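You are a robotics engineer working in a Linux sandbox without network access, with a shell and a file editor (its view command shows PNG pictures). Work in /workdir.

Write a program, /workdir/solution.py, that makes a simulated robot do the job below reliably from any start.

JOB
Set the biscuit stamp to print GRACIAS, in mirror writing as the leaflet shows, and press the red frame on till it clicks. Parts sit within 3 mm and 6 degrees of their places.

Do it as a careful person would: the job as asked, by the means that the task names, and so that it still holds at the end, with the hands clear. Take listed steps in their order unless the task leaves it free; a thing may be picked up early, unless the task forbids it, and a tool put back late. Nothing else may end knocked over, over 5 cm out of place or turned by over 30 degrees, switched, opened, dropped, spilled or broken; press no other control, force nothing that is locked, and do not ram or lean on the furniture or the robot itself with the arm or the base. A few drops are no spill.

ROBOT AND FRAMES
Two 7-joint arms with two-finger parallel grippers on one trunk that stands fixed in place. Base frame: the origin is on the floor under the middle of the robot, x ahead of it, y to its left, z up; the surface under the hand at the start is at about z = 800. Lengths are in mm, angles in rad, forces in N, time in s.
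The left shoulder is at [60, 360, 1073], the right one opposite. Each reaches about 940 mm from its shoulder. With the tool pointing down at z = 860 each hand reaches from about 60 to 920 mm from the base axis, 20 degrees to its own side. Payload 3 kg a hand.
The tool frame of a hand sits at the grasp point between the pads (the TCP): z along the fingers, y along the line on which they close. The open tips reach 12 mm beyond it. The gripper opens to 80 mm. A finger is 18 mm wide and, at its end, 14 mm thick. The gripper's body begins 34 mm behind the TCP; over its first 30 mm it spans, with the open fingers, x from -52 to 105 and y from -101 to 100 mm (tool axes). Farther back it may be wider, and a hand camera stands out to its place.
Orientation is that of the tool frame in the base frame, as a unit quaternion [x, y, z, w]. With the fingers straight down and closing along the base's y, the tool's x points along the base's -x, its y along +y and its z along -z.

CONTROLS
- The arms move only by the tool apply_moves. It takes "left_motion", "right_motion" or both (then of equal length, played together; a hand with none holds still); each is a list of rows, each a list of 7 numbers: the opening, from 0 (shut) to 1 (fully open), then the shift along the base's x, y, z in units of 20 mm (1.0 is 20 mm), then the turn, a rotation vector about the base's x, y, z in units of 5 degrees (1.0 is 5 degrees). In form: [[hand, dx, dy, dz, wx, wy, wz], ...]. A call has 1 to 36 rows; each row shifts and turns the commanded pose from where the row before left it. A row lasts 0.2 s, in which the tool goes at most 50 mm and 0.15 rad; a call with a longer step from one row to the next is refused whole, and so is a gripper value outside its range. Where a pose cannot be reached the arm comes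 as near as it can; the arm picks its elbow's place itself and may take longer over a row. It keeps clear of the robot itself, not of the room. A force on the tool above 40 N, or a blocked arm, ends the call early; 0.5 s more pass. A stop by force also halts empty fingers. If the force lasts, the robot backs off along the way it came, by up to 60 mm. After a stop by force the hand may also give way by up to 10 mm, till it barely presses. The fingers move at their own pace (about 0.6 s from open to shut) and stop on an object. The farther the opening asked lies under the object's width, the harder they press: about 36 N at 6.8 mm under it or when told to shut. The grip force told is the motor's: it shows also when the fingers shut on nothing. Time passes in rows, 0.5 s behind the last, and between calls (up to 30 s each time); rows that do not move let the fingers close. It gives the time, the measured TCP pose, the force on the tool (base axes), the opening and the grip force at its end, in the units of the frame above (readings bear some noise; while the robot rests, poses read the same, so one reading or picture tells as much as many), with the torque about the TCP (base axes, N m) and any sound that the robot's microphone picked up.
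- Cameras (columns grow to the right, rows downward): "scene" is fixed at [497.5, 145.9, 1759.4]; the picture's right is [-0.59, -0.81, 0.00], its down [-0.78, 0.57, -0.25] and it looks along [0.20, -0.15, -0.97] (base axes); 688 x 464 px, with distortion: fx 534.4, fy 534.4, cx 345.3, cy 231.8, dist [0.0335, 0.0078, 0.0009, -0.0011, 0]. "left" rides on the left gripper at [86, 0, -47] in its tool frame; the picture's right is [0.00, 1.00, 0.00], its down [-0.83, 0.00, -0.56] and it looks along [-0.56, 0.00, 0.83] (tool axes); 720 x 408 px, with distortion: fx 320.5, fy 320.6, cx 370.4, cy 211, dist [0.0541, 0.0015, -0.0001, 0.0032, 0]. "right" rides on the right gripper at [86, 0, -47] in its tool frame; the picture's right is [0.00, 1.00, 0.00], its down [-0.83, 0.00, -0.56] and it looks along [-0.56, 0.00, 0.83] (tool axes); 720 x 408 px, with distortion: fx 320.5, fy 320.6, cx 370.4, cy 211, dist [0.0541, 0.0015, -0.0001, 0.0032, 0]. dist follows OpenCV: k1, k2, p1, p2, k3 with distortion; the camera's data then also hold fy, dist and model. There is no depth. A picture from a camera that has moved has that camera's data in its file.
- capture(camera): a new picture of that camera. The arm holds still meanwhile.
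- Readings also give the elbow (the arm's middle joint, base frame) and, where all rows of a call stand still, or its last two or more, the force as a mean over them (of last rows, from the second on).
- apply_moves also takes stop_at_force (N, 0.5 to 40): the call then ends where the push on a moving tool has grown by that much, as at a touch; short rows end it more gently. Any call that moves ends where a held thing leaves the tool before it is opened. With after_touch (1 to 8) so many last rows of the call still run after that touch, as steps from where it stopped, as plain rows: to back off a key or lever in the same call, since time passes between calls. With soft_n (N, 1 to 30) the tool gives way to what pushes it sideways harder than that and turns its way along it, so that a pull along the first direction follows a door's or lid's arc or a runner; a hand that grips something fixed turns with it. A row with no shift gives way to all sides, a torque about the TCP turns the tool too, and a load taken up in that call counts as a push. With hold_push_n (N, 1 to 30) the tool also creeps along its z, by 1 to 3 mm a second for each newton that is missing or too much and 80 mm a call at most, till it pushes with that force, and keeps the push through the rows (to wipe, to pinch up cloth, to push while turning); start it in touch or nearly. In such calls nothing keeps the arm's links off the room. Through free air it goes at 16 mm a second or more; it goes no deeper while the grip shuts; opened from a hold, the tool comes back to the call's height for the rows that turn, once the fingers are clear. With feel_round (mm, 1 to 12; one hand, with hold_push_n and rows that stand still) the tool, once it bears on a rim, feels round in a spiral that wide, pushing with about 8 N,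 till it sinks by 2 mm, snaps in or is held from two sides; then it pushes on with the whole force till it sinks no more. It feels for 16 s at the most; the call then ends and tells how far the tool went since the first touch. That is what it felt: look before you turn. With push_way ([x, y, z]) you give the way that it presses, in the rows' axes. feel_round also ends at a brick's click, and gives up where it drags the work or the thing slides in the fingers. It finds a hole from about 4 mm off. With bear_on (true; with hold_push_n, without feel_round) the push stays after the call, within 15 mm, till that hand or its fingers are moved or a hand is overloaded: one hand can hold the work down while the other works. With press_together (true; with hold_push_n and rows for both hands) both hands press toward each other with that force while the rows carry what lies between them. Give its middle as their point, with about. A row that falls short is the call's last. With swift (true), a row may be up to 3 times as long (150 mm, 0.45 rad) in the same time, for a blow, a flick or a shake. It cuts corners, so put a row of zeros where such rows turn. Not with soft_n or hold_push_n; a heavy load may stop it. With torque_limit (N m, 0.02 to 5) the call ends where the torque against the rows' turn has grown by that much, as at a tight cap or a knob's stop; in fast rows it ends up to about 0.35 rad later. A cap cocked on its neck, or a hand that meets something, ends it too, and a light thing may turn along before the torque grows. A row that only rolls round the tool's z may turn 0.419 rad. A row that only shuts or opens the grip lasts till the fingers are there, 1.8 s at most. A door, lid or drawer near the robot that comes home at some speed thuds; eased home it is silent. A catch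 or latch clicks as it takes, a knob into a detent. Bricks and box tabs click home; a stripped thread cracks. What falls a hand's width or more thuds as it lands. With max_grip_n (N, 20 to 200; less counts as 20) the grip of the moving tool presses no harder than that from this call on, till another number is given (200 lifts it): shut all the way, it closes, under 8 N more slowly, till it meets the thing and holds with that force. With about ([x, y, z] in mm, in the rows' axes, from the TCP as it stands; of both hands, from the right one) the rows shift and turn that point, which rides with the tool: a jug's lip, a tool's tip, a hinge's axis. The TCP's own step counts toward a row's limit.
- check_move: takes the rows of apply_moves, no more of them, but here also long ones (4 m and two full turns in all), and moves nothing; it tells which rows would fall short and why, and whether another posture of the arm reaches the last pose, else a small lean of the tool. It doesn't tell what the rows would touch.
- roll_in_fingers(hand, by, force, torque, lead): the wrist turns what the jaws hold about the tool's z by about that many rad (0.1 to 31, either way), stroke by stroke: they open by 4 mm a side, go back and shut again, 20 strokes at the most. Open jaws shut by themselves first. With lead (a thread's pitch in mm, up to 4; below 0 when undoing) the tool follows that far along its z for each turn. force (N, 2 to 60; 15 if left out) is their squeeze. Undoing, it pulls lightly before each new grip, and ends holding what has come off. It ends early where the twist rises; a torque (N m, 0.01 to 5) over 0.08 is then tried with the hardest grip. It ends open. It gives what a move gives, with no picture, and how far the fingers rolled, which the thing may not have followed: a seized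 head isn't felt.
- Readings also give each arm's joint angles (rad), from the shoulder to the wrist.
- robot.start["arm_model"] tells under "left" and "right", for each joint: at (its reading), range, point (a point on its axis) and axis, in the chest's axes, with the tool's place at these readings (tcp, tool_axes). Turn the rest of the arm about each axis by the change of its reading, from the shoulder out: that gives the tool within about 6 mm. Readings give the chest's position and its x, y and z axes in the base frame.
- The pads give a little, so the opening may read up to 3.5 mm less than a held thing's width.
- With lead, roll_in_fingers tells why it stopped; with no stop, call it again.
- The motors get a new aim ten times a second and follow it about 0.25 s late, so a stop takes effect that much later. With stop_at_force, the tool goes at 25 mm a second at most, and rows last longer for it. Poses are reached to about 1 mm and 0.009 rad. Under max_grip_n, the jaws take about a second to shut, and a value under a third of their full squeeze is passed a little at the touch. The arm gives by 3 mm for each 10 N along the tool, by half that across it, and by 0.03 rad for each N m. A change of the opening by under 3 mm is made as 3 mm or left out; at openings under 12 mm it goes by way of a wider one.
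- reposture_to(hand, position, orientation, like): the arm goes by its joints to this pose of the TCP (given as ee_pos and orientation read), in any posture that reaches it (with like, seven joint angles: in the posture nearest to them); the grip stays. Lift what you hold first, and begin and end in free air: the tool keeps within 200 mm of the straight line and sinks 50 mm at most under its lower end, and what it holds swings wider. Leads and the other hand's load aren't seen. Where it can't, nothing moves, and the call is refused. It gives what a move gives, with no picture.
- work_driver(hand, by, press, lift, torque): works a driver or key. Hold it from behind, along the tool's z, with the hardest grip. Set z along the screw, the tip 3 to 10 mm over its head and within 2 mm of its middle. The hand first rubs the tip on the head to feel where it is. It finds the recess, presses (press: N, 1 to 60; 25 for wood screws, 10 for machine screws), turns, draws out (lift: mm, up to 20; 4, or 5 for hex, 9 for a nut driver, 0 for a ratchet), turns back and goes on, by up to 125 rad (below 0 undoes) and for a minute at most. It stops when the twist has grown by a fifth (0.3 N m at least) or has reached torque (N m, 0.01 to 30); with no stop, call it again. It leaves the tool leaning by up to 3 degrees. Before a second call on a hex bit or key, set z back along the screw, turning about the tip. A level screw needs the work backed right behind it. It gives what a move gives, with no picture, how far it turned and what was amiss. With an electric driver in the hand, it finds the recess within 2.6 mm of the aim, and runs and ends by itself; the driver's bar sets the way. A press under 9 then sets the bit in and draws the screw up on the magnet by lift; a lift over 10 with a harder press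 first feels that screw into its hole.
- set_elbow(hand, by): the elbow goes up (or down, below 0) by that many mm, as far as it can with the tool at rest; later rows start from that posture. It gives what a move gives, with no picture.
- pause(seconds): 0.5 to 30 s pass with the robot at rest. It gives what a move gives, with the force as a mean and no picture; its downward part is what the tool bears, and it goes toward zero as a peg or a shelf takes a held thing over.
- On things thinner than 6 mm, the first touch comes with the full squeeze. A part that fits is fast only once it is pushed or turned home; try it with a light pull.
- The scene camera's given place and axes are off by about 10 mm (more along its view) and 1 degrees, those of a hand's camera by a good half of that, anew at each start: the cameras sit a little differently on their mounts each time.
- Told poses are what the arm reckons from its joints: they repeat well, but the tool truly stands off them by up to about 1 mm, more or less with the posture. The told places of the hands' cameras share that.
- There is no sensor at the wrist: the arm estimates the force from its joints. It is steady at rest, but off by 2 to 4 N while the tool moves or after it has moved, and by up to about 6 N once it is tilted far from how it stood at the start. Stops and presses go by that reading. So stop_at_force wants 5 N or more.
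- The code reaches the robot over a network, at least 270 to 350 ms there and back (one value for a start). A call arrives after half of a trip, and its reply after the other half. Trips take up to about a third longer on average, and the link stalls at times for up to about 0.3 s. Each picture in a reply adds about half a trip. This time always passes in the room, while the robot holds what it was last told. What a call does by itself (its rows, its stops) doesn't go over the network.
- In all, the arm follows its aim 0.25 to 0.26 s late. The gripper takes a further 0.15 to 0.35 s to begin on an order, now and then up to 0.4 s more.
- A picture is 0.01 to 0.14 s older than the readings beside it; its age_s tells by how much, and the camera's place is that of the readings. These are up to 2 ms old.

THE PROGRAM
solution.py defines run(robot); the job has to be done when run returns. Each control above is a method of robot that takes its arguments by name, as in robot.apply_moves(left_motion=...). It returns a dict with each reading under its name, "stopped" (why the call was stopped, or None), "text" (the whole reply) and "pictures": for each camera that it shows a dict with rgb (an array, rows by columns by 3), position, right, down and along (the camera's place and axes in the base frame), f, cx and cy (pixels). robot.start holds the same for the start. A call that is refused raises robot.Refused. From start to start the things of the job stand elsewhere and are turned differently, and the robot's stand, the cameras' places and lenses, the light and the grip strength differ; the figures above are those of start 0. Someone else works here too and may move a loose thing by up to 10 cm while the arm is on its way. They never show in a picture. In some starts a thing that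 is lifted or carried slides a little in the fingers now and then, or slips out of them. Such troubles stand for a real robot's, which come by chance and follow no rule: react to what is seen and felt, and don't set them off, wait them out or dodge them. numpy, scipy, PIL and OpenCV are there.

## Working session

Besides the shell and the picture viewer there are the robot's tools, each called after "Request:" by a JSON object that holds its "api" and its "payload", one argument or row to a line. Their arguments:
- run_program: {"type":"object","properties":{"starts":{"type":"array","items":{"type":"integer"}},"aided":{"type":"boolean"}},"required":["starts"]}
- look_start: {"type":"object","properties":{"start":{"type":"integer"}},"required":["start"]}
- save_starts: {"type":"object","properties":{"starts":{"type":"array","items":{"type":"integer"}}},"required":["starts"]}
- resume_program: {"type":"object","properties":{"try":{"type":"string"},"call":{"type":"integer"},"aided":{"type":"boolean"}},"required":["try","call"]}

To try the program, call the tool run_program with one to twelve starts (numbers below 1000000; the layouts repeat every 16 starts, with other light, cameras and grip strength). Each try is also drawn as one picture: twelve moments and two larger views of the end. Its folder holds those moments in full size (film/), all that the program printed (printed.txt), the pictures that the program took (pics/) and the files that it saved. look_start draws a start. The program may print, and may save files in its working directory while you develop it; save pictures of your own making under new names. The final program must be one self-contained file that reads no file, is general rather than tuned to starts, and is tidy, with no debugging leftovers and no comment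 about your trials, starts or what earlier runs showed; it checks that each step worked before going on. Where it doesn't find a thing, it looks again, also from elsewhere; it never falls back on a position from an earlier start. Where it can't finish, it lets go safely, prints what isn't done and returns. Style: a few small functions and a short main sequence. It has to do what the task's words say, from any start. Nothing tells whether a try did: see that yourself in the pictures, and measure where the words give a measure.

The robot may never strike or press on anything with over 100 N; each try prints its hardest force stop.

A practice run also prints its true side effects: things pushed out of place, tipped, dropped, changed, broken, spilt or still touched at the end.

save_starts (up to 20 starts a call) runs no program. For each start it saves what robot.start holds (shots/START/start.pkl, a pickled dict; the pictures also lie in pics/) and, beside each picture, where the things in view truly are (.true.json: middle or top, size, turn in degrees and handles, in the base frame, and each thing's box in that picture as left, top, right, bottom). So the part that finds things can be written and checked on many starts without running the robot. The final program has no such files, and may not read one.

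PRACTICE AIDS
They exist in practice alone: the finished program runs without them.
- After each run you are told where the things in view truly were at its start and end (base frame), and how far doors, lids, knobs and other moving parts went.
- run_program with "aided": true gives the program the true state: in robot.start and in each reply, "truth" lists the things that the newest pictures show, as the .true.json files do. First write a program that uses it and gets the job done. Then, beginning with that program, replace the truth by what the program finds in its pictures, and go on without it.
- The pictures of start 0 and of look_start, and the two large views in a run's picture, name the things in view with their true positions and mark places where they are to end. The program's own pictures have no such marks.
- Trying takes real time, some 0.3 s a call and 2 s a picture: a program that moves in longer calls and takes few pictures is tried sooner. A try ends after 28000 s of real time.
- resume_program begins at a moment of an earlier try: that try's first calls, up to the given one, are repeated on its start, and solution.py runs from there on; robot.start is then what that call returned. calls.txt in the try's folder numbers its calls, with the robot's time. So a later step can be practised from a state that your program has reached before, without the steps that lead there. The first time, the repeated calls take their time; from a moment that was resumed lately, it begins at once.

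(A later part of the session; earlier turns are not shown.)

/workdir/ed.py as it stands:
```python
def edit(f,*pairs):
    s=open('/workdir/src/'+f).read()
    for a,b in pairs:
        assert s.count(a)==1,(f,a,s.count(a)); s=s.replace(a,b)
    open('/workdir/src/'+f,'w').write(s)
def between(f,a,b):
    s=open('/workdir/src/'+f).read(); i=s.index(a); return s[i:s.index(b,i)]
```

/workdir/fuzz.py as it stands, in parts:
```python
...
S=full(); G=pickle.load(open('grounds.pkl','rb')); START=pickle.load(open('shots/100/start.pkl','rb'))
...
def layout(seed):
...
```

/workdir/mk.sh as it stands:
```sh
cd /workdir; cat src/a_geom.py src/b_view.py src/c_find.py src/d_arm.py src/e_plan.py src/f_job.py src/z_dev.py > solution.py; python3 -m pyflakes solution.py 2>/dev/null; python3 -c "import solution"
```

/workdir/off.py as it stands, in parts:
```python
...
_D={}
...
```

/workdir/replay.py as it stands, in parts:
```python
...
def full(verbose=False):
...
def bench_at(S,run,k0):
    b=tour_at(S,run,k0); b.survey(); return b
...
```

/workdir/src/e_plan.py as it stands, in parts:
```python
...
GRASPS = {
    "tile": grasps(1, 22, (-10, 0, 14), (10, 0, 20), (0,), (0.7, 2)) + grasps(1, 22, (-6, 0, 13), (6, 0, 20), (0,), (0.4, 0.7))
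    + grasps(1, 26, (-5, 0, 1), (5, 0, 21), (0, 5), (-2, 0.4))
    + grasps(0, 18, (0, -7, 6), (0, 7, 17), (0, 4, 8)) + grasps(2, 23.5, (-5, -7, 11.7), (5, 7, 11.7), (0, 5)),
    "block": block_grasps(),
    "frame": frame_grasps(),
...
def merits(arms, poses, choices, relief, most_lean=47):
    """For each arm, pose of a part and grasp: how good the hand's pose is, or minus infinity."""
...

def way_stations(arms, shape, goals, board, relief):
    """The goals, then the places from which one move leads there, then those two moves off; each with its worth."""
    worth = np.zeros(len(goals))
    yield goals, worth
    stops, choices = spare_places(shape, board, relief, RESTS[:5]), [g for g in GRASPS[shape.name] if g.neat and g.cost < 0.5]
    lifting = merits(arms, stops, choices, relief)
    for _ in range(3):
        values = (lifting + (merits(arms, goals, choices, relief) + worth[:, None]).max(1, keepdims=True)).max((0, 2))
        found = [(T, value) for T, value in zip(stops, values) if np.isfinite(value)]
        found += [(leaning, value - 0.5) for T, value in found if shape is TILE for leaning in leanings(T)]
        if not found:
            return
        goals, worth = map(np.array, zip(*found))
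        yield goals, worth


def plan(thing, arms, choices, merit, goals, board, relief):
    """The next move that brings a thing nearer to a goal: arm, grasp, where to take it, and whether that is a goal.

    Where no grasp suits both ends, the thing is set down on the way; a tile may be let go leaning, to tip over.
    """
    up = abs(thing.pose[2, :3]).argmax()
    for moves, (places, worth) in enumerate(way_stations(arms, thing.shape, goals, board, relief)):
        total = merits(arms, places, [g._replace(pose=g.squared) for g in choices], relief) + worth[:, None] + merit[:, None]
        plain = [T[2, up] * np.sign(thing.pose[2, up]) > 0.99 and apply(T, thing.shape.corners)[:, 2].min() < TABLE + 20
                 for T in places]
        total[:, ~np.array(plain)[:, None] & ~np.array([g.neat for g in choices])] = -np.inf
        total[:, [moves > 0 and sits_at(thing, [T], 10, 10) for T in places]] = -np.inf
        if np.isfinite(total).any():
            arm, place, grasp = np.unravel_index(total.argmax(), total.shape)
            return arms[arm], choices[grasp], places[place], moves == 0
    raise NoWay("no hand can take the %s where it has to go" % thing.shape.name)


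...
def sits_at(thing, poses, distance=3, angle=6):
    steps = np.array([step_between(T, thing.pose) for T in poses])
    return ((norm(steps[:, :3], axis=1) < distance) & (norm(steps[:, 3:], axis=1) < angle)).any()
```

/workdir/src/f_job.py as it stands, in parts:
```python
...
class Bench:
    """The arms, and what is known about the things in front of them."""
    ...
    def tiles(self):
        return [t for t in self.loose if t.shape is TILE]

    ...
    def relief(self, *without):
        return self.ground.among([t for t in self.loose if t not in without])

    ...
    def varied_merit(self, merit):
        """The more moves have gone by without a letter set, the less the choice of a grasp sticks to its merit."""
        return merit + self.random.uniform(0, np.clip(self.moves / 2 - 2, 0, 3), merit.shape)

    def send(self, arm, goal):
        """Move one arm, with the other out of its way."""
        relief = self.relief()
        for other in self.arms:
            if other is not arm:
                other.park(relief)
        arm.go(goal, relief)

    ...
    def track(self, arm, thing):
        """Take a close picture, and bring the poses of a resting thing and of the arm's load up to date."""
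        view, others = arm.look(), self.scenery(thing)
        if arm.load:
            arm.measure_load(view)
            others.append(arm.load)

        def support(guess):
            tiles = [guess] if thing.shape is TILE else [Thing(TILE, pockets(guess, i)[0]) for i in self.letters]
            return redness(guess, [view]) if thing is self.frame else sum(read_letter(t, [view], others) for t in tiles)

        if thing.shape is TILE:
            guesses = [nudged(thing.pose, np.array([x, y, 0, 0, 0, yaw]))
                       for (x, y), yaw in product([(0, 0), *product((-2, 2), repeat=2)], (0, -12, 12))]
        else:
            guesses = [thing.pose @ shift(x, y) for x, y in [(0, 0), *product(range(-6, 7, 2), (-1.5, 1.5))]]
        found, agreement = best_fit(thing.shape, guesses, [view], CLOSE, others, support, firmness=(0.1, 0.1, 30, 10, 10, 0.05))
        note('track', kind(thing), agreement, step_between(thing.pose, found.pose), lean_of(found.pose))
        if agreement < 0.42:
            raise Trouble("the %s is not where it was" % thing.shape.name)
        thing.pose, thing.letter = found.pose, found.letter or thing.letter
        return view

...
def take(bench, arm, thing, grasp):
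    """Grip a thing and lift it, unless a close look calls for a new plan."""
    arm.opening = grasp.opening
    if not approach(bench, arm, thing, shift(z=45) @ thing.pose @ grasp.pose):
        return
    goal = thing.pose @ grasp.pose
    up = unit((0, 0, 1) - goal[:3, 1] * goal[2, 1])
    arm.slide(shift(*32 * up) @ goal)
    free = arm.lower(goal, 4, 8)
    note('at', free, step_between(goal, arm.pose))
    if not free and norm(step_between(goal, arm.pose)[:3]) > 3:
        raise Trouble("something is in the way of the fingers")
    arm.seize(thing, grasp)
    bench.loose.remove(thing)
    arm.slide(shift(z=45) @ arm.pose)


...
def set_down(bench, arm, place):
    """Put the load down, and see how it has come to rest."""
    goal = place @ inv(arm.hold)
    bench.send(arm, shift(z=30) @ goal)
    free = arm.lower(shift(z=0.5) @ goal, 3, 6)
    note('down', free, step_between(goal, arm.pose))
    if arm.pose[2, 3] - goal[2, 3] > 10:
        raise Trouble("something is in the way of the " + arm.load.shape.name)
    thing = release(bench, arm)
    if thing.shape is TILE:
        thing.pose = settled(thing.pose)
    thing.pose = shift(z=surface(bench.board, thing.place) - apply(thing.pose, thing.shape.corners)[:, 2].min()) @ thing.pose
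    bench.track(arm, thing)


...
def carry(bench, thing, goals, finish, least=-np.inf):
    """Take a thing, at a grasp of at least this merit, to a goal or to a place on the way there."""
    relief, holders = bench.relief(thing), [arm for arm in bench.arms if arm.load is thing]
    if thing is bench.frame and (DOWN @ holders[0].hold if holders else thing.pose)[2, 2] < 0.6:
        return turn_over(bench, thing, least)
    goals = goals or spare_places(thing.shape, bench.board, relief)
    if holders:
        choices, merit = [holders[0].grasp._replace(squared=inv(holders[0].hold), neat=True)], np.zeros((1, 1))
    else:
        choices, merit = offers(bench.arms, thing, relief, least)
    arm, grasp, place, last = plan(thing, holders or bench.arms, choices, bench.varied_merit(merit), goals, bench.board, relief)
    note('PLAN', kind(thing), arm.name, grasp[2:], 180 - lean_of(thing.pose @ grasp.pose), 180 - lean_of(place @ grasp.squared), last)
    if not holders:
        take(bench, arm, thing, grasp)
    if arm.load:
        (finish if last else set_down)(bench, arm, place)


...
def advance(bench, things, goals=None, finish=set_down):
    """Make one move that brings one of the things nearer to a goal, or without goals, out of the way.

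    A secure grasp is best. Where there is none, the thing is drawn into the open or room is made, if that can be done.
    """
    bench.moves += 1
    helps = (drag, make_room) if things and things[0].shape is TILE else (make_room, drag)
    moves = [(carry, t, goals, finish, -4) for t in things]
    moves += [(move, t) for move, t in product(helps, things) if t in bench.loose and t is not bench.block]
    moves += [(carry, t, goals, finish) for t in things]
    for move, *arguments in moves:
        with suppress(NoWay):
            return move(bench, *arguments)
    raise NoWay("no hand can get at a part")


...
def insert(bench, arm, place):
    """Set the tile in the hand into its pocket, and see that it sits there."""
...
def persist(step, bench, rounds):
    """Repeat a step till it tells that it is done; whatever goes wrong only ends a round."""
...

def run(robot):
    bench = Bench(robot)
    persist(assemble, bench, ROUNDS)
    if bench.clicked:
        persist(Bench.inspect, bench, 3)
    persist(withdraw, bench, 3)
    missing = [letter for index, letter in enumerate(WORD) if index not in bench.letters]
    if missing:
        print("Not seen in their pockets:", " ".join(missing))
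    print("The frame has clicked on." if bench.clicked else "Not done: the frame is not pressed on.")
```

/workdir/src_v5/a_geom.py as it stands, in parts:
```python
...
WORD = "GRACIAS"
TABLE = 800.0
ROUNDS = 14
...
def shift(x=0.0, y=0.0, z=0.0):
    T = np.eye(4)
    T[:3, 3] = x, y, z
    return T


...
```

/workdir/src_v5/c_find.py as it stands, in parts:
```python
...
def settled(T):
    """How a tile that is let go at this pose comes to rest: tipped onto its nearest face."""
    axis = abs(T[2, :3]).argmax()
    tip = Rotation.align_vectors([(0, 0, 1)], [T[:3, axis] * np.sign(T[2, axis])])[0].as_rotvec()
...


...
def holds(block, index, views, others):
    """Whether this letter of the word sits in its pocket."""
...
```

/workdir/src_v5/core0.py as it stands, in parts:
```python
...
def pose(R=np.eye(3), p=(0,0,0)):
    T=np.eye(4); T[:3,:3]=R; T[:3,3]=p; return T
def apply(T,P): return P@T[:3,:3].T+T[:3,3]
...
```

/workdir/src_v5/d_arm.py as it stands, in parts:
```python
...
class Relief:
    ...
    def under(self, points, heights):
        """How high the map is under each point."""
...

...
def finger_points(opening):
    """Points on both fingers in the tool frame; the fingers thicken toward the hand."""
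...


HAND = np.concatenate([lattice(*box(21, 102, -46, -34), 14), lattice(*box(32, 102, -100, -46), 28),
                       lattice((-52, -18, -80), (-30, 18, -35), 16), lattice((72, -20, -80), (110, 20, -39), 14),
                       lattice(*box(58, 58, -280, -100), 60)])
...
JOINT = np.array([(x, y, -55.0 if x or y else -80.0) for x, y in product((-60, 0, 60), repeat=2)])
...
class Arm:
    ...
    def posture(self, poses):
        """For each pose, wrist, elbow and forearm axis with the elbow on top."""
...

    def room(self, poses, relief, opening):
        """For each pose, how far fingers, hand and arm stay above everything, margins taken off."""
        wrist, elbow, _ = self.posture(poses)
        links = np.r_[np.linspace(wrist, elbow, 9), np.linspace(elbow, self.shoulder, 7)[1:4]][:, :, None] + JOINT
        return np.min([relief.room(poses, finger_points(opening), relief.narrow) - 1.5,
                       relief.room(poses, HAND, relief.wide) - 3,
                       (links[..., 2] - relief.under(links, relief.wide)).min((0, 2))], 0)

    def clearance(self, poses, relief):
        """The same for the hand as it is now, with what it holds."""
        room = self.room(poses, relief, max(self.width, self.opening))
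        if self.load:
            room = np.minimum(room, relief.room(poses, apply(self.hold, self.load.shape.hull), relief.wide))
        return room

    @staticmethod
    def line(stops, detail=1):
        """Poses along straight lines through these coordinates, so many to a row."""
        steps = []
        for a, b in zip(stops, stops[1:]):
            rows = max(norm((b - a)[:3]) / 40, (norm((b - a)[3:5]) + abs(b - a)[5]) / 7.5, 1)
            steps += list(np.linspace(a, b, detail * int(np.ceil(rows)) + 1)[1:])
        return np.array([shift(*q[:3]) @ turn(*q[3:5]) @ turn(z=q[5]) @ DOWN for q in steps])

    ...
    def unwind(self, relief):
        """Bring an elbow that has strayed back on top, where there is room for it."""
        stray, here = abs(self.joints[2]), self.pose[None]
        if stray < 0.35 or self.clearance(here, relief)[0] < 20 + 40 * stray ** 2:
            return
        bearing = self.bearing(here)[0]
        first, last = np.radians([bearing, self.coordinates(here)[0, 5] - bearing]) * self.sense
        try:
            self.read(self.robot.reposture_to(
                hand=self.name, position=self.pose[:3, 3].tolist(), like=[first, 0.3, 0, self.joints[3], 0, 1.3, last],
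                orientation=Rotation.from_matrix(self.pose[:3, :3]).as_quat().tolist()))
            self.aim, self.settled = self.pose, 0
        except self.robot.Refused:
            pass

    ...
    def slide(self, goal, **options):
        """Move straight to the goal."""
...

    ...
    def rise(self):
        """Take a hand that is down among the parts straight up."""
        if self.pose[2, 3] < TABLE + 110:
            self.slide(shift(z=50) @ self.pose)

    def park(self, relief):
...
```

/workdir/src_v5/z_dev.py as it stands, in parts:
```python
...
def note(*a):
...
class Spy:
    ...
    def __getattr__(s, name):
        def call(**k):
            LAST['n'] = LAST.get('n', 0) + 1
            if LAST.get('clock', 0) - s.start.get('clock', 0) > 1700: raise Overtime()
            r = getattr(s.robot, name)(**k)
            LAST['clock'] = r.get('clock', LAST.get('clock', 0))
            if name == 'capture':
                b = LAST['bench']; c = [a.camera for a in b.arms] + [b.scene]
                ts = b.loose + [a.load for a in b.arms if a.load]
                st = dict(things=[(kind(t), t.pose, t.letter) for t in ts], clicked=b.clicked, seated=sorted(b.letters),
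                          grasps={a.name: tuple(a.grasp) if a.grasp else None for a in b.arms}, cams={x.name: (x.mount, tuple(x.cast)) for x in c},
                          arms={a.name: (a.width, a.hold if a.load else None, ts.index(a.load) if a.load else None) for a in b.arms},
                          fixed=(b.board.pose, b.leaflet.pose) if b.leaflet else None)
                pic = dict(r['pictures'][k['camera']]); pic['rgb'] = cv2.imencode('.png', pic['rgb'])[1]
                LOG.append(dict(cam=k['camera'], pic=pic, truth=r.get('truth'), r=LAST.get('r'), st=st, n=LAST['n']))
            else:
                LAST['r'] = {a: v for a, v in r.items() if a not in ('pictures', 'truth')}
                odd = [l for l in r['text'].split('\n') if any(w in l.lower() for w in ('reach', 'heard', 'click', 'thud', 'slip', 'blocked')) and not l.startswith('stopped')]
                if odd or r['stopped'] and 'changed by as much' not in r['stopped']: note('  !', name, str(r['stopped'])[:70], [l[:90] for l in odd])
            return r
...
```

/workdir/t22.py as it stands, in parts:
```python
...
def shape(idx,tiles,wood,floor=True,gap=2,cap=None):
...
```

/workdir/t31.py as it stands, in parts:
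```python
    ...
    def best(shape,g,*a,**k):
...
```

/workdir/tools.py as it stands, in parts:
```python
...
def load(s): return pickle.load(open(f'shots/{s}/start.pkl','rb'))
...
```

View /workdir/v/a.png

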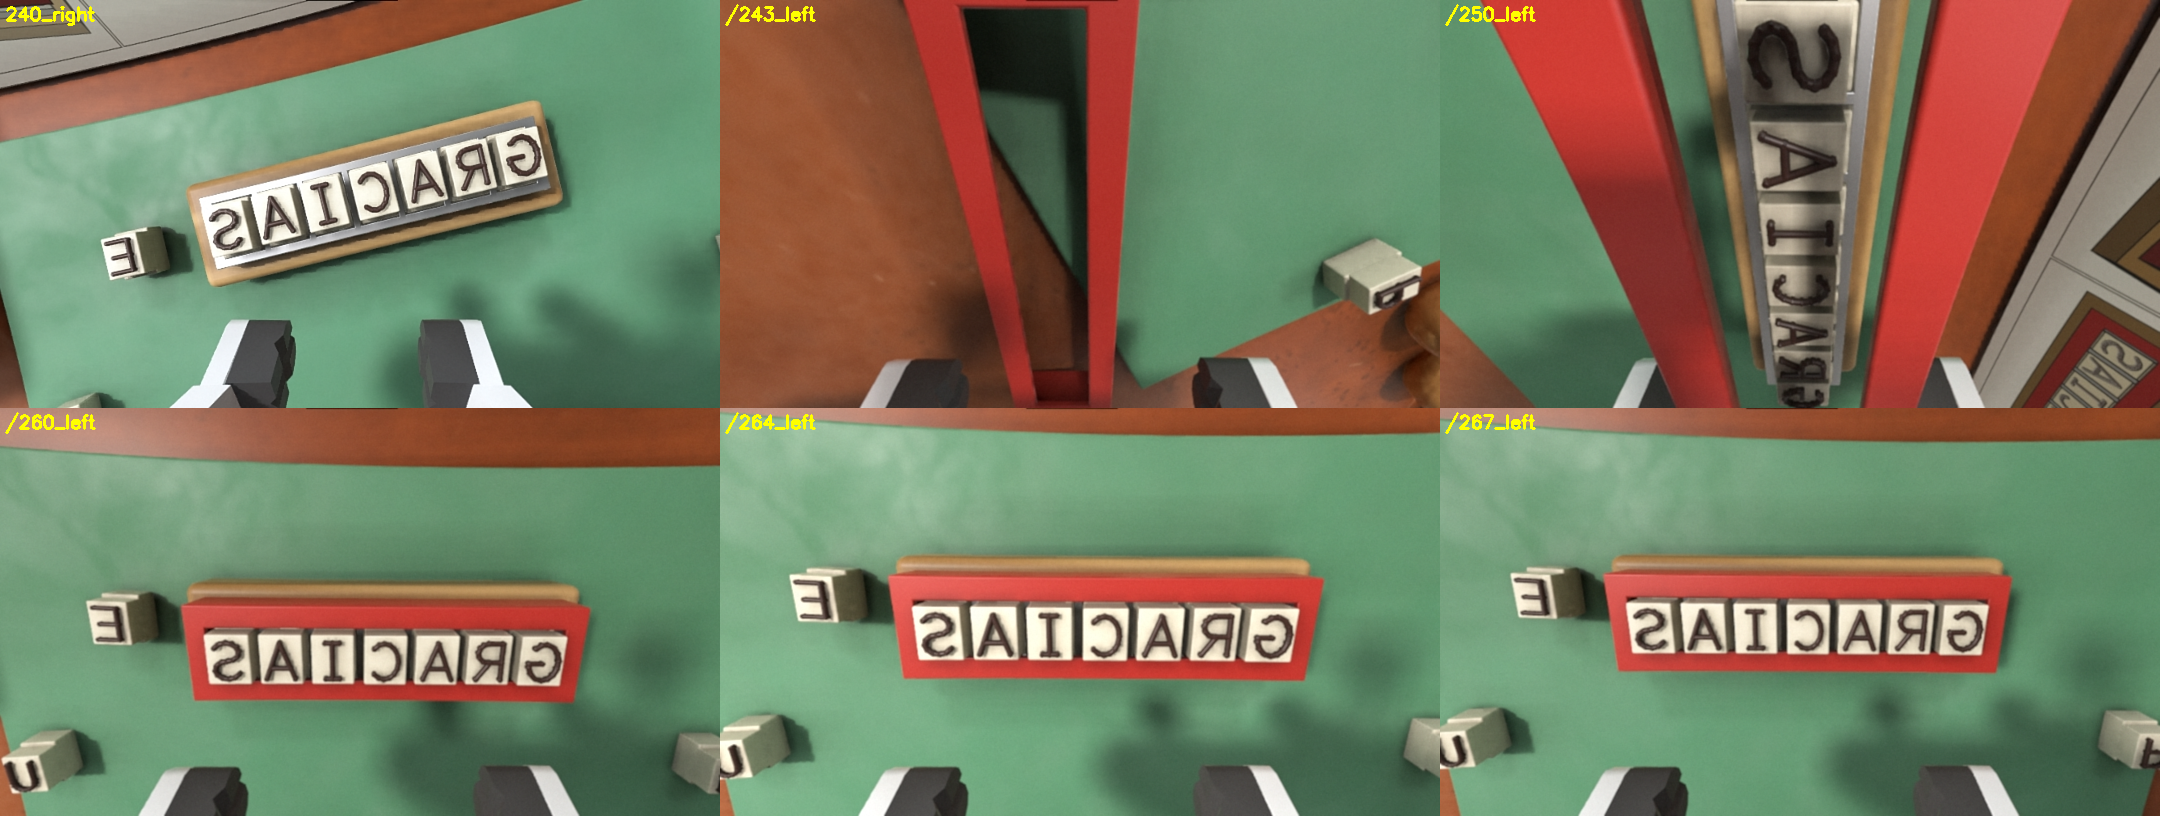

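```bash
cd /workdir; export OMP_NUM_THREADS=1 OPENBLAS_NUM_THREADS=1; rm -rf src_v6; cp -r src src_v6
cat > /tmp/e3.py <<'EOF'
import sys; sys.path.insert(0,'/workdir')
from ed import *
edit('d_arm.py',
(between('d_arm.py', '    def room(self, poses, relief, opening):', '    @staticmethod'),
'''    def elbow_room(self, poses, relief):
        """For each pose, how far upper arm and forearm stay above everything."""
        wrist, elbow, _ = self.posture(poses)
        links = np.r_[np.linspace(wrist, elbow, 9), np.linspace(elbow, self.shoulder, 7)[1:4]][:, :, None] + JOINT
        return (links[..., 2] - relief.under(links, relief.wide)).min((0, 2))

    def room(self, poses, relief, opening):
        """For each pose, how far fingers, hand and arm stay above everything, margins taken off."""
        return np.min([relief.room(poses, finger_points(opening), relief.narrow) - 1.5,
                       relief.room(poses, HAND, relief.wide) - 3, self.elbow_room(poses, relief)], 0)

    def sag(self):
        """How much lower the load may come to hang: the block is heavy enough to swing in a grip off its middle."""
        return 2 * abs(self.grasp.pose[0, 3]) if self.load and self.load.shape.name == "block" else 0

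    def clearance(self, poses, relief):
        """The room of the hand as it is now, with what it holds."""
        room = self.room(poses, relief, max(self.width, self.opening))
        if self.load:
            room = np.minimum(room, relief.room(poses, apply(self.hold, self.load.shape.hull), relief.wide) - self.sag())
        return room

'''),
('''        """Bring an elbow that has strayed back on top, where there is room for it."""
        stray, here = abs(self.joints[2]), self.pose[None]
        if stray < 0.35 or self.clearance(here, relief)[0] < 20 + 40 * stray ** 2:
''','''        """Bring an elbow that has strayed back on top, the sooner the nearer it is to something, if the hand has room."""
        stray, here = abs(self.joints[2]), self.pose[None]
        allowed = np.clip(self.elbow_room(here, relief)[0] / 250, 0.12, 0.35)
        if stray < allowed or self.clearance(here, relief)[0] < 20 + 40 * stray ** 2:
'''),
('''        if self.pose[2, 3] < TABLE + 110:
            self.slide(shift(z=50) @ self.pose)
''','''        if self.pose[2, 3] < TABLE + 110 + self.sag():
            self.slide(shift(z=50 + self.sag()) @ self.pose)
'''))
edit('f_job.py',
('''    bench.loose.remove(thing)
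    arm.slide(shift(z=45) @ arm.pose)
''','''    bench.loose.remove(thing)
    arm.slide(shift(z=45 + arm.sag()) @ arm.pose)
'''),
('bench.send(arm, shift(z=30) @ goal)', 'bench.send(arm, shift(z=30 + arm.sag()) @ goal)'),
('''            guesses = [thing.pose @ shift(x, y) for x, y in [(0, 0), *product(range(-6, 7, 2), (-1.5, 1.5))]]
''','''            sideways = range(-9, 10, 3) if self.clicked else (-1.5, 1.5)
            guesses = [thing.pose @ shift(x, y) for x, y in [(0, 0), *product(range(-6, 7, 2), sideways)]]
'''),
(between('f_job.py', 'def run(robot):', '    print("The frame has clicked on."') + '''    print("The frame has clicked on." if bench.clicked else "Not done: the frame is not pressed on.")
''', '''def report(bench, checked):
    missing = [letter for index, letter in enumerate(WORD) if index not in bench.letters]
    if missing:
        print("Not seen in their pockets:", " ".join(missing))
    if not bench.clicked:
        print("Not done: the frame is not pressed on.")
    else:
        print("Done: the word is set and the frame has clicked on." if checked else "The frame has clicked on, unchecked by eye.")


def run(robot):
    bench = Bench(robot)
    checked = persist(assemble, bench, ROUNDS) and persist(Bench.inspect, bench, 3)
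    persist(withdraw, bench, 3)
    report(bench, checked)
'''))
edit('z_dev.py', ("'slip', 'blocked')", "'slip', 'blocked', 'leant')"),
("if odd or r['stopped'] and", "if any('leant' in l for l in odd): note('  elbows', np.array(r['left_elbow']), np.array(r['right_elbow']), np.array(r['left_ee_pos']), np.array(r['right_ee_pos']), r['left_joint angles'][2], r['right_joint angles'][2])\n                if odd or r['stopped'] and"))
EOF
python3 /tmp/e3.py; sh mk.sh; tail -22 src/f_job.py; head -40 fuzz.py
```

```text
                return True
        except Exception as trouble:
            print("Trouble:", trouble)
            trouble_note(trouble)
    return False


def report(bench, checked):
    missing = [letter for index, letter in enumerate(WORD) if index not in bench.letters]
    if missing:
        print("Not seen in their pockets:", " ".join(missing))
    if not bench.clicked:
        print("Not done: the frame is not pressed on.")
    else:
        print("Done: the word is set and the frame has clicked on." if checked else "The frame has clicked on, unchecked by eye.")


def run(robot):
    bench = Bench(robot)
    checked = persist(assemble, bench, ROUNDS) and persist(Bench.inspect, bench, 3)
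    persist(withdraw, bench, 3)
    report(bench, checked)
# planner-only dry runs on random layouts:  fuzz.py [-v] [-b] seed|a-b ...
from replay import *
import sys,re
S=full(); G=pickle.load(open('grounds.pkl','rb')); START=pickle.load(open('shots/100/start.pkl','rb'))
V="-v" in sys.argv; PIC='-p' in sys.argv
class R: start=START
def drop(shape,x,y,yaw,board,rest=np.eye(4)):
    base=board.pose@S.shift(x,y)@S.turn(z=yaw); pts=S.apply(rest,shape.hull); c=pts.mean(0); best=None
    for p,r in sorted(S.product(range(-12,13,1),range(-28,29,2)),key=lambda a:abs(a[0])+abs(a[1])) if shape is not S.TILE else [(0,0)]:
        T=base@S.turn(r,p)@S.shift(*-c); P=S.apply(T,pts); lift=(S.surface(board,P)-P[:,2]).max()
        if best is None or lift<best[0]-0.05: best=lift,S.shift(z=lift)@T@rest
    return best[1]
def layout(seed):
    g=np.random.default_rng(seed); rev=g.random()<.45; U=g.uniform
    b=S.Bench(R()); x,y=(U(590,730),U(-20,110)) if rev else (U(620,760),U(-150,20))
    b.board=S.Thing(S.BOARD,S.shift(x,y,812)@S.turn(z=90 if rev else -90)); h,lf=G[g.integers(len(G))]; b.leaflet=S.Thing(S.LEAFLET,b.board.pose@lf)
    cells=S.grid(*(lo+np.arange(n) for lo,n in zip(S.Relief.CORNER,S.Relief.SIZE)),0)[...,:2]; Ti=S.inv(b.board.pose); q=(cells@Ti[:2,:2].T+Ti[:2,3]).round().astype(int)
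    b.ground=S.Relief(h[(q[...,0]+700).clip(0,1399),(q[...,1]+500).clip(0,999)])
    for l,p in (('P',(190,-20)),('E',(-135,60)),('U',(-190,-25))): b.loose.append(S.Thing(S.TILE,b.board.pose@S.shift(*p),l))
    def put(shape,xs,ys,yaws,letter=None,rests=(np.eye(4),)):
        r=b.relief()
        while 1:
            T=drop(shape,U(*xs),U(*ys),U(*yaws),b.board,rests[g.integers(len(rests))]); P=S.apply(T,shape.hull)
            if (r.under(P,r.narrow)>S.surface(b.board,P)+(14 if shape is not S.TILE else 2)).any() or S.norm(T[:2,3])>925: continue
            if shape is S.TILE and np.ptp(S.surface(b.board,P))>0: continue
            b.loose.append(S.Thing(shape,T,letter)); return b.loose[-1]
    b.block=put(S.BLOCK,(-80,80),(-190,-100),(-90,90)) if seed//100%2==0 and seed>19 or g.random()<.3 else put(S.BLOCK,(-8,8),(56,64),(-15,15) if g.random()<.3 else (0,0))
    b.frame=put(S.FRAME,(-200,240),(-190,-60),(0,180))
    for l in 'GRACIAS': put(S.TILE,(-215,300),(-110,160),(0,360),l,[np.eye(4)]*30+S.RESTS[1:5])
    return b,rev
def follow(self,poses,**o):
    P=np.array(poses); sl=self.slack(P).min()
    if sl<-10: LOG.append(('slack',round(sl)))
    self.pose=poses[-1]; self.text='snap'; LOG.append(('rows',len(poses))); return True
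def lower(self,goal,step,force):
    if (step,force)==(1.5,6) and not self.load: self.pose=S.shift(z=5)@goal; return False
    if step==1 and force>20: self.text='snap'; return False
    self.pose=goal; return True
def grip(self,o): self.opening=o; self.width=o
_seize=S.Arm.seize
```

```bash
cd /workdir; export OMP_NUM_THREADS=1 OPENBLAS_NUM_THREADS=1; (timeout 280 python3 fuzz.py 20-33 > /tmp/f1.txt 2>&1 &) ; timeout 280 python3 fuzz.py 34-47 > /tmp/f2.txt 2>&1; sleep 5; cut -c1-150 /tmp/f1.txt /tmp/f2.txt
```

```text
20 ok   rev 654,-4 blk 840,-18,17  b G R A C I A~/ A S~ S~/ S f 7s
21 ok       704,-29 blk 603,-50,-103  b G R A C I A S f 3s
22 ok   rev 617,-8 blk 719,-15,153  b G R A!~ A C I A S f 5s
23 ok       709,-128 blk 597,-153,-143  b G R A C I d:A A~ A~/ A S f 9s
24 ok   rev 646,54 blk 785,65,157  b G d:R R A C~ C~/ C I!~ I A~ A~/ A S f 12s
25 ok   rev 590,8 blk 764,-72,178  b G R~/ R A~ A C I A S f 6s
26 ok       652,-138 blk 512,-189,-65  b G R A C I A~ A~/ A S f 7s
27 ok       663,-129 blk 545,-198,-178  b G R A~ A C I~ I~/ I A S f 8s
28 ok       743,-19 blk 582,52,-22  b G!~ G R A C!~ C I~ I~/ I A!~ A S f 10s
29 ok   rev 660,47 blk 853,-13,70  b/ G~ G~/ G R A C I A S f 6s
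30 ok   rev 650,-8 blk 762,37,58  b G R A C I A S~ S~/ S f 6s
31 ok       629,-35 blk 441,-64,-170  b G R A C I A S f 4s
32 ok   rev 670,29 blk 773,59,174  b! G R A C I A S~ S~/ S f!~ f 7s
33 ok   rev 669,98 blk 829,112,135  b G R A C I A S f 4s
34 ok   rev 712,11 blk 831,9,158  b G!~ G R!~ R A C I d:A A~ A~/ A~ A S f 15s
35 ok   rev 654,101 blk 844,37,81  b! G R A C I A S f 3s
36 ok   rev 645,96 blk 793,126,96  b G R A~ A C I~ I~/ I A~ A~/ A S f 9s
37 ok       712,-138 blk 561,-109,-3  b G R~ R A d:C C~ C I!~ I A~/ A S~/ S f 12s
38 ok       654,-27 blk 467,-96,-29  b G R A~ A C I!~ I A S f 6s
39 ok       695,-126 blk 577,-140,-152  b G R A C I!~ I A~ A S~ S~/ S f 9s
40 ok       717,10 blk 610,-20,-94  b G R A C I A S f 3s
41 ok       727,-128 blk 563,-185,-87  b G R A C I~ I A S f 4s
42 ok       681,-4 blk 579,61,-42  b d:G G R~ R~/ R A C~ C I A~ A~/ A S~ S f 14s
43 ok       626,-146 blk 454,-161,-44  b G R~ R A C I A S f 4s
44 FAIL rev 626,32 blk 739,-21,29  b G~ G~/ G R A C~ C~/ C I A~ A~/ A~/ A~/ A~/ A~/ A~/ A~/ A~/ A~/ [the letter A is not set] A~/ A~/ A~/ A~/ A~/ A~/ 
45 ok       693,-20 blk 574,-22,-36  b G R A~ A!~ A C~ C I~/ I A S f 7s
46 ok       630,-103 blk 447,-173,-66  b G~/ G R~/ R A C I~/ I A S~ S~/ S f 9s
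47 ok       725,-70 blk 562,-146,-143  b G R A d:C d:C C I A~ A S f 9s
```

```bash
cd /workdir; export OMP_NUM_THREADS=1 OPENBLAS_NUM_THREADS=1; sed -n 40,90p fuzz.py; timeout 280 python3 fuzz.py -v 44 2>&1 | grep -v "^at\|^down\|width" | cut -c1-170 | sed -n 1,45p
```

```text
_seize=S.Arm.seize
def seize(self,thing,grasp):
    self.grip=lambda o:None; self.width=grasp.width; self.opening=0; _seize(self,thing,grasp); del self.grip
def track(self,arm,thing):
    if arm.load: arm.load.pose=arm.pose@arm.hold
    class v: pose=arm.pose@arm.eye
    return v
def mate(bench,arm,place,entry,spread):
    bench.send(arm,S.shift(z=entry+34)@place@S.inv(arm.hold)); arm.pose=place@S.inv(arm.hold)
def survey(self):
    for a in self.arms: a.rise(); a.opening=0 if a.load else 80; a.park(self.relief())
S.Arm.follow,S.Arm.lower,S.Arm.grip,S.Arm.seize,S.Bench.track,S.mate,S.Bench.survey=follow,lower,grip,seize,track,mate,survey
S.Arm.unwind=S.Arm.look=S.Arm.measure_load=S.Bench.inspect=lambda *a:None; S.holds=lambda *a:True; S.print=lambda *a:None
def tn(t):
    LOG.append(('TROUBLE',str(t)))
    if not isinstance(t,S.Trouble): raise t
S.trouble_note=tn; S.note=lambda *a:LOG.append(a)
def brief():
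    s=''
    for a in LOG:
        if a[0]=='PLAN': s+=' %s%s%s%s'%(a[1].replace('tile ','')[0],'' if a[3][3] else '!','' if a[6] else '~','' if max(a[4],a[5])<35 else '/')
        elif a[0] in('DRAG','ROOM','HANDOVER'): s+=' %s:%s'%(a[0][0].lower(),a[1].replace('tile ','')[0])
        elif a[0] in('TROUBLE','slack'): s+=' [%s]'%a[1]
    return s
if __name__=='__main__':
  ims=[]
  for a in [a for a in sys.argv[1:] if a[0]!='-']:
    lo,_,hi=a.partition('-')
    for seed in range(int(lo),int(hi or lo)+1):
        t0=time.time(); LOG=[]; b,rev=layout(seed); p=b.block.place.round(); yaw=np.degrees(np.arctan2(*b.block.pose[1::-1,0]))
        S.persist(S.assemble,b,2); ok=b.clicked
        print(seed,'ok  ' if ok else 'FAIL','rev' if rev else '   ','%d,%d blk %d,%d,%d'%(*b.board.place[:2],*p[:2],yaw),brief(),'%ds'%(time.time()-t0),flush=True)
        if V:
            for l in LOG:
                if l[0] not in('rows','at','width','down'): print('    ',*l)
        if PIC: ims.append(cv2.putText(cv2.resize(topview(S,b)[:600,100:820],(420,350),interpolation=cv2.INTER_AREA),str(seed),(5,20),0,.7,(255,255,255),2))
  if PIC:
    while len(ims)%3: ims.append(ims[0]*0)
    cv2.imwrite('v/%s.png'%('b' if '-2' in sys.argv else 'a'),np.concatenate([np.concatenate(ims[i:i+3],1) for i in range(0,len(ims),3)]))
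44 FAIL rev 626,32 blk 739,-21,29  b G~ G~/ G R A C~ C~/ C I A~ A~/ A~/ A~/ A~/ A~/ A~/ A~/ A~/ A~/ [the letter A is not set] A~/ A~/ A~/ A~/ A~/ A~/ A~/ A~/ A~/ A~/ [the
     PLAN block right (56, 68, 0.0, True) 0.0 0.0 True
     PLAN tile G left (18, 30, 0.4, True) 10.000000000000028 10.000000000000028 False
     PLAN tile G right (18, 30, 0.0, True) 40.0 30.0 False
     PLAN tile G right (22, 34, 0.0, True) 0.0 0.0 True
     PLAN tile R left (22, 34, 0.0, True) 9.999999999999972 9.999999999999972 True
     PLAN tile A right (22, 34, 0.0, True) 1.2074182791366184e-06 0.0 True
     PLAN tile C right (18, 30, 0.0, True) 10.000000000000028 10.000000000000028 False
     PLAN tile C left (18, 30, 0.0, True) 40.0 30.0 False
     PLAN tile C right (22, 34, 0.0, True) 0.0 0.0 True
     PLAN tile I right (22, 34, 0.0, True) 0.0 0.0 True
     PLAN tile A right (23.5, 35.5, 0.0, True) 10.000000000000028 10.000000000000028 False
     PLAN tile A right (26, 38, 0.0, True) 19.99999999999997 39.99999999999997 False
     PLAN tile A right (26, 38, 0.8, True) 20.0 39.99999999999997 False
     PLAN tile A right (26, 38, 0.8, True) 20.0 39.99999999999997 False
     PLAN tile A right (26, 38, 0.8, True) 20.0 39.99999999999997 False
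     PLAN tile A right (26, 38, 0.8, True) 20.0 39.99999999999997 False
     PLAN tile A right (26, 38, 0.8, True) 20.0 39.99999999999997 False
     PLAN tile A right (26, 38, 0.8, True) 20.0 39.99999999999997 False
     PLAN tile A right (26, 38, 0.8, True) 20.0 39.99999999999997 False
     PLAN tile A right (26, 38, 0.8, True) 20.0 39.99999999999997 False
     TROUBLE the letter A is not set
     PLAN tile A right (26, 38, 0.8, True) 20.0 39.99999999999997 False
     PLAN tile A right (26, 38, 0.8, True) 20.0 39.99999999999997 False
     PLAN tile A right (26, 38, 0.8, True) 20.0 39.99999999999997 False
     PLAN tile A right (26, 38, 0.8, True) 20.0 39.99999999999997 False
     PLAN tile A right (26, 38, 0.8, True) 20.0 39.99999999999997 False
     PLAN tile A right (26, 38, 0.8, True) 20.0 39.99999999999997 False
     PLAN tile A right (26, 38, 0.8, True) 20.0 39.99999999999997 False
     PLAN tile A right (26, 38, 0.8, True) 20.0 39.99999999999997 False
     PLAN tile A right (26, 38, 0.8, True) 20.0 39.99999999999997 False
     PLAN tile A right (26, 38, 0.8, True) 20.0 39.99999999999997 False
     TROUBLE the letter A is not set
```

```bash
cd /workdir; export OMP_NUM_THREADS=1 OPENBLAS_NUM_THREADS=1; cat > t72.py <<'EOF'
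import fuzz, sys
from fuzz import *
fuzz.LOG=[]
b,rev=layout(int(sys.argv[1]))
_plan=S.plan; n=[0]
def d(T): return '%s up=%s yaw %.0f'%(T[:3,3].round(),T[2,:3].round(2),np.degrees(np.arctan2(T[1,0],T[0,0])))
def plan(thing,arms,choices,merit,goals,board,relief):
    r=_plan(thing,arms,choices,merit,goals,board,relief)
    if thing.letter=='A':
        n[0]+=1
        levels=[(len(p),np.round(np.max(w),1),int(np.isfinite(S.merits(arms,p,[g._replace(pose=g.squared) for g in choices],relief)+merit[:,None]).sum())) for p,w in S.way_stations(arms,thing.shape,goals,board,relief)]
        print(d(thing.pose),'->',d(r[2]),r[1][2:],len(choices),merit.max().round(1),levels)
        if n[0]>6:
            G=[g for g in S.GRASPS['tile']]; m=S.merits(arms,goals,G,relief).max(1); here=S.merits(arms,[thing.pose],G,relief)[:,0]
            for a,i in np.argwhere(np.isfinite(m)): print(a,G[i][2:],m[a,i].round(1),here[a,i].round(1))
            sys.exit()
    return r
S.plan=plan
S.persist(S.assemble,b,1)
EOF
python3 t72.py 44
```

```text
[681.  99. 812.] up=[0. 0. 1.] yaw -162 -> [635.  32. 842.] up=[0. 0. 1.] yaw 120 (22, 34, 0.0, True) 25 -0.2 [(1, np.float64(0.0), 6), (200, np.float64(-0.3), 985), (450, np.float64(-0.3), 1201), (1350, np.float64(-0.3), 1203)]
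[529.  -2. 821.] up=[1. 0. 0.] yaw 56 -> [826. -97. 809.] up=[1. 0. 0.] yaw 90 (23.5, 35.5, 0.0, True) 13 -0.7 [(1, np.float64(0.0), 0), (260, np.float64(-0.3), 0), (420, np.float64(-0.3), 6), (1520, np.float64(-0.3), 793)]
[826. -97. 809.] up=[ 1. -0.  0.] yaw 95 -> [826. -97. 816.] up=[ 0.94  0.   -0.34] yaw -90 (26, 38, 0.0, True) 13 -1.0 [(1, np.float64(0.0), 0), (260, np.float64(-0.3), 0), (420, np.float64(-0.3), 15), (1520, np.float64(-0.3), 422)]
[826. -93. 809.] up=[1. 0. 0.] yaw 90 -> [826. -97. 816.] up=[ 0.94  0.   -0.34] yaw -90 (26, 38, 0.8, True) 11 -1.1 [(1, np.float64(0.0), 0), (260, np.float64(-0.3), 0), (420, np.float64(-0.3), 12), (1520, np.float64(-0.3), 363)]
[826. -93. 809.] up=[1. 0. 0.] yaw 90 -> [826. -97. 816.] up=[ 0.94  0.   -0.34] yaw -90 (26, 38, 0.8, True) 11 -1.1 [(1, np.float64(0.0), 0), (260, np.float64(-0.3), 0), (420, np.float64(-0.3), 12), (1520, np.float64(-0.3), 363)]
[826. -93. 809.] up=[1. 0. 0.] yaw 90 -> [826. -97. 816.] up=[ 0.94  0.   -0.34] yaw -90 (26, 38, 0.8, True) 11 -0.8 [(1, np.float64(0.0), 0), (260, np.float64(-0.3), 0), (420, np.float64(-0.3), 12), (1520, np.float64(-0.3), 363)]
[826. -93. 809.] up=[1. 0. 0.] yaw 90 -> [826. -97. 816.] up=[ 0.94  0.   -0.34] yaw -90 (26, 38, 0.8, True) 11 -0.3 [(1, np.float64(0.0), 0), (260, np.float64(-0.3), 0), (420, np.float64(-0.3), 12), (1520, np.float64(-0.3), 363)]
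0 (22, 34, 0.0, True) -2.1 -inf
0 (22, 34, 0.0, True) -1.0 -inf
0 (22, 34, 0.0, True) -0.3 -inf
0 (22, 34, 0.0, True) -0.5 -inf
1 (22, 34, 0.0, True) -2.9 -inf
1 (22, 34, 0.0, True) -1.8 -inf
1 (22, 34, 0.0, True) -1.0 -inf
1 (22, 34, 0.0, True) -0.5 -inf
1 (22, 34, 0.0, True) -0.3 -inf
1 (22, 34, 0.0, True) -0.5 -inf
1 (22, 34, 0.0, True) -1.0 -inf
1 (22, 34, 0.0, True) -1.8 -inf
1 (22, 34, 0.0, True) -1.5 -inf
1 (22, 34, 0.0, True) -0.9 -inf
1 (22, 34, 0.0, True) -0.5 -inf
1 (22, 34, 0.0, True) -1.0 -inf
1 (22, 34, 0.0, True) -1.8 -inf
1 (22, 34, 0.0, True) -2.9 -inf
```

```bash
cd /workdir; export OMP_NUM_THREADS=1 OPENBLAS_NUM_THREADS=1; python3 - <<'EOF'
from ed import *
edit('e_plan.py', ('sits_at(thing, [T], 10, 10) for T in places', 'sits_at(thing, [settled(T)], 10, 10) for T in places'))
EOF
sh mk.sh; python3 t72.py 44 | cut -c1-130; (timeout 500 python3 fuzz.py 48-95 > /tmp/f1.txt 2>&1 &) ; timeout 500 python3 fuzz.py 44 0-19 100-125 > /tmp/f2.txt 2>&1; sleep 20; cat /tmp/f1.txt /tmp/f2.txt | awk '{print $2}' | sort | uniq -c; grep -h "FAIL\|\[" /tmp/f1.txt /tmp/f2.txt | cut -c1-220
```

```text
[681.  99. 812.] up=[0. 0. 1.] yaw -162 -> [635.  32. 842.] up=[0. 0. 1.] yaw 120 (22, 34, 0.0, True) 25 -0.2 [(1, np.float64(0.0)
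[529.  -2. 821.] up=[1. 0. 0.] yaw 56 -> [826. -97. 809.] up=[1. 0. 0.] yaw 90 (23.5, 35.5, 0.0, True) 13 -0.7 [(1, np.float64(0.0
[826. -97. 809.] up=[ 1. -0.  0.] yaw 95 -> [557. 173. 821.] up=[1. 0. 0.] yaw 0 (23.5, 35.5, 0.0, True) 13 -1.0 [(1, np.float64(0
[557. 173. 821.] up=[ 1. -0.  0.] yaw 5 -> [826. -97. 809.] up=[1. 0. 0.] yaw 90 (23.5, 35.5, 0.0, True) 37 -0.4 [(1, np.float64(0
[826. -97. 809.] up=[ 1. -0.  0.] yaw 95 -> [557. 173. 821.] up=[1. 0. 0.] yaw 0 (23.5, 35.5, 0.0, True) 13 -1.0 [(1, np.float64(0
[557. 173. 821.] up=[ 1. -0.  0.] yaw 5 -> [826. -97. 809.] up=[1. 0. 0.] yaw 90 (23.5, 35.5, 0.0, True) 37 -0.0 [(1, np.float64(0
[826. -97. 809.] up=[ 1. -0.  0.] yaw 95 -> [541. 164. 821.] up=[1. 0. 0.] yaw -120 (23.5, 35.5, 0.0, True) 13 -0.4 [(1, np.float6
0 (22, 34, 0.0, True) -2.1 -inf
0 (22, 34, 0.0, True) -1.0 -inf
0 (22, 34, 0.0, True) -0.3 -inf
0 (22, 34, 0.0, True) -0.5 -inf
1 (22, 34, 0.0, True) -2.9 -inf
1 (22, 34, 0.0, True) -1.8 -inf
1 (22, 34, 0.0, True) -1.0 -inf
1 (22, 34, 0.0, True) -0.5 -inf
1 (22, 34, 0.0, True) -0.3 -inf
1 (22, 34, 0.0, True) -0.5 -inf
1 (22, 34, 0.0, True) -1.0 -inf
1 (22, 34, 0.0, True) -1.8 -inf
1 (22, 34, 0.0, True) -1.5 -inf
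1 (22, 34, 0.0, True) -0.9 -inf
1 (22, 34, 0.0, True) -0.5 -inf
1 (22, 34, 0.0, True) -1.0 -inf
1 (22, 34, 0.0, True) -1.8 -inf
1 (22, 34, 0.0, True) -2.9 -inf
      5 FAIL
     90 ok
53 FAIL rev 690,23 blk 821,-40,147  b d:G d:G [no hand can get at a part] [no hand can get at a part] 12s
58 FAIL rev 713,11 blk 892,67,55  d:G d:G [no hand can get at a part] [no hand can get at a part] 13s
87 FAIL     729,-120 blk 552,-110,-82  b G R A C~/ C I~/ I A [no hand can get at a part] [no hand can get at a part] 8s
94 FAIL rev 700,73 blk 870,47,101  d:G d:G d:G [no hand can get at a part] [no hand can get at a part] 15s
44 FAIL rev 626,32 blk 739,-21,29  b G~ G~/ G R A C~ C~/ C I A~ A~ A~ A~ A~ A~ A~ A~ A~ A~ [the letter A is not set] A~ A~ A~ A~ A~ A~ A~ A~ A~ A~ [the letter A is not set] 45s
```

```bash
cd /workdir; export OMP_NUM_THREADS=1 OPENBLAS_NUM_THREADS=1; rm -rf src_v7; cp -r src src_v7; python3 - <<'EOF'
from ed import *
edit('e_plan.py',
('def way_stations(arms, shape, goals, board, relief):', 'def way_stations(arms, shape, goals, board, relief, least):'),
('''    lifting = merits(arms, stops, choices, relief)
''','''    lifting = merits(arms, stops, choices, relief)
    lifting[lifting < least + 0.3] = -np.inf
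'''),
('def plan(thing, arms, choices, merit, goals, board, relief):', 'def plan(thing, arms, choices, merit, goals, board, relief, least):'),
('way_stations(arms, thing.shape, goals, board, relief))', 'way_stations(arms, thing.shape, goals, board, relief, least))'))
edit('f_job.py',
('''    arm, grasp, place, last = plan(thing, holders or bench.arms, choices, bench.varied_merit(merit), goals, bench.board, relief)
''','''    arms, merit = holders or bench.arms, bench.varied_merit(merit)
    arm, grasp, place, last = plan(thing, arms, choices, merit, goals, bench.board, relief, least)
'''))
EOF
sh mk.sh; python3 fuzz.py 44; cat off.py | head -20
cat > t73.py <<'EOF'
# cache the first survey of logged runs, for dry runs of the planner on the real layouts
from replay import *
import sys,os
S=full()
for run in sys.argv[1:]:
    if os.path.exists('things/b_%s.pkl'%run): continue
    b=bench_at(S,run,0); off._D.clear()
    import zlib
    pickle.dump(dict(ground=zlib.compress(b.ground.heights.astype(np.float32).tobytes()),board=b.board.pose,leaflet=b.leaflet.pose,loose=[(t.shape.name,t.pose,t.letter) for t in b.loose]),open('things/b_%s.pkl'%run,'wb'))
    print(run,''.join(t.letter or '?' for t in b.tiles()),flush=True)
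EOF
for r in runs/03[3-5]*; do n=${r##*start}; [ -f $r/log.pkl ] && echo -n "$((n%16)):${r#runs/} "; done
```

```text
44 FAIL rev 626,32 blk 739,-21,29  b G~ G~/ G R A C~ C~/ C I d:A A~ d:A d:A A~ d:A d:A A~ d:A d:A [the letter A is not set] A~ d:A d:A A~ d:A d:A A~ d:A d:A A~ [the letter A is not set] 94s
# offline harness
import pickle, glob, types, numpy as np, cv2, time
from tools import montage, truth
np.set_printoptions(suppress=True,precision=2,linewidth=200)
def lib(parts='a_geom b_view c_find d_arm'):
    S=types.ModuleType('S')
    for p in parts.split(): exec(compile(open(f'/workdir/src/{p}.py').read(),p+'.py','exec'),S.__dict__)
    return S
SURV={0:'009',3:'009',**{n:'012' for n in (1,4,5,6,7,8,10,11,12,13,14)}}
def survey(S,n):
    D=pickle.load(open(f'runs/{SURV[n]}_start{n}/log.pkl','rb'))
    class R:
        start=D['start']
        def capture(s,camera): return dict(s.r,pictures={camera:s.pic})
    r=R(); arms={k:S.Arm(r,k) for k in('left','right')}; scene=S.Camera(r,'scene'); views=[]; T={}
    for l in D['log']:
        r.pic=l['pic']; r.r=l['r']
        if l['cam']=='scene': views.append(S.View(scene,r.pic))
        else: arms[l['cam']].read(l['r']); views.append(arms[l['cam']].look())
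        for t in l['truth']: T[(t['name'],tuple(np.round(np.array(t['centre'])/5)))]=t
10:033_start202 11:033_start203 13:033_start205 14:033_start206 0:033_start208 3:033_start211 5:033_start213 15:034_start207 1:034_start209 2:034_start210 6:034_start214 7:034_start215 8:034_start216 4:035_start212 9:035_start217 11:035_start219 13:035_start221 7:035_start231 12:035_start236 
```

```bash
cd /workdir; export OMP_NUM_THREADS=1 OPENBLAS_NUM_THREADS=1; cp src_v7/*.py src/; python3 - <<'EOF'
from ed import *
edit('f_job.py',
('''    A secure grasp is best. Where there is none, the thing is drawn into the open or room is made, if that can be done.
''','''    A secure grasp is best. Where there is none, the thing is drawn into the open or room is made, if that can be done.
    When many such moves have led nowhere, any grasp will do for a while.
'''),
('''    moves = [(carry, t, goals, finish, -4) for t in things]
''','''    moves = [(carry, t, goals, finish, -4 if bench.moves % 10 < 6 else -np.inf) for t in things]
'''))
EOF
sh mk.sh; python3 fuzz.py 44 147 238 242 | cut -c1-250
```

```text
44 ok   rev 626,32 blk 739,-21,29  b G~ G~/ G R A C~ C~/ C I A~ A~ A~ A~ A~ A~/ A S~ S f 20s
147 FAIL     729,-42 blk 791,-36,-92  G R~ R A [no hand can get at a part] [no hand can get at a part] 7s
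238 FAIL rev 709,103 blk 840,159,116  b G R A C I A~ A S [no hand can get at a part] [no hand can get at a part] 10s
242 FAIL rev 712,34 blk 876,67,66  d:G d:G [no hand can get at a part] [no hand can get at a part] 12s
```

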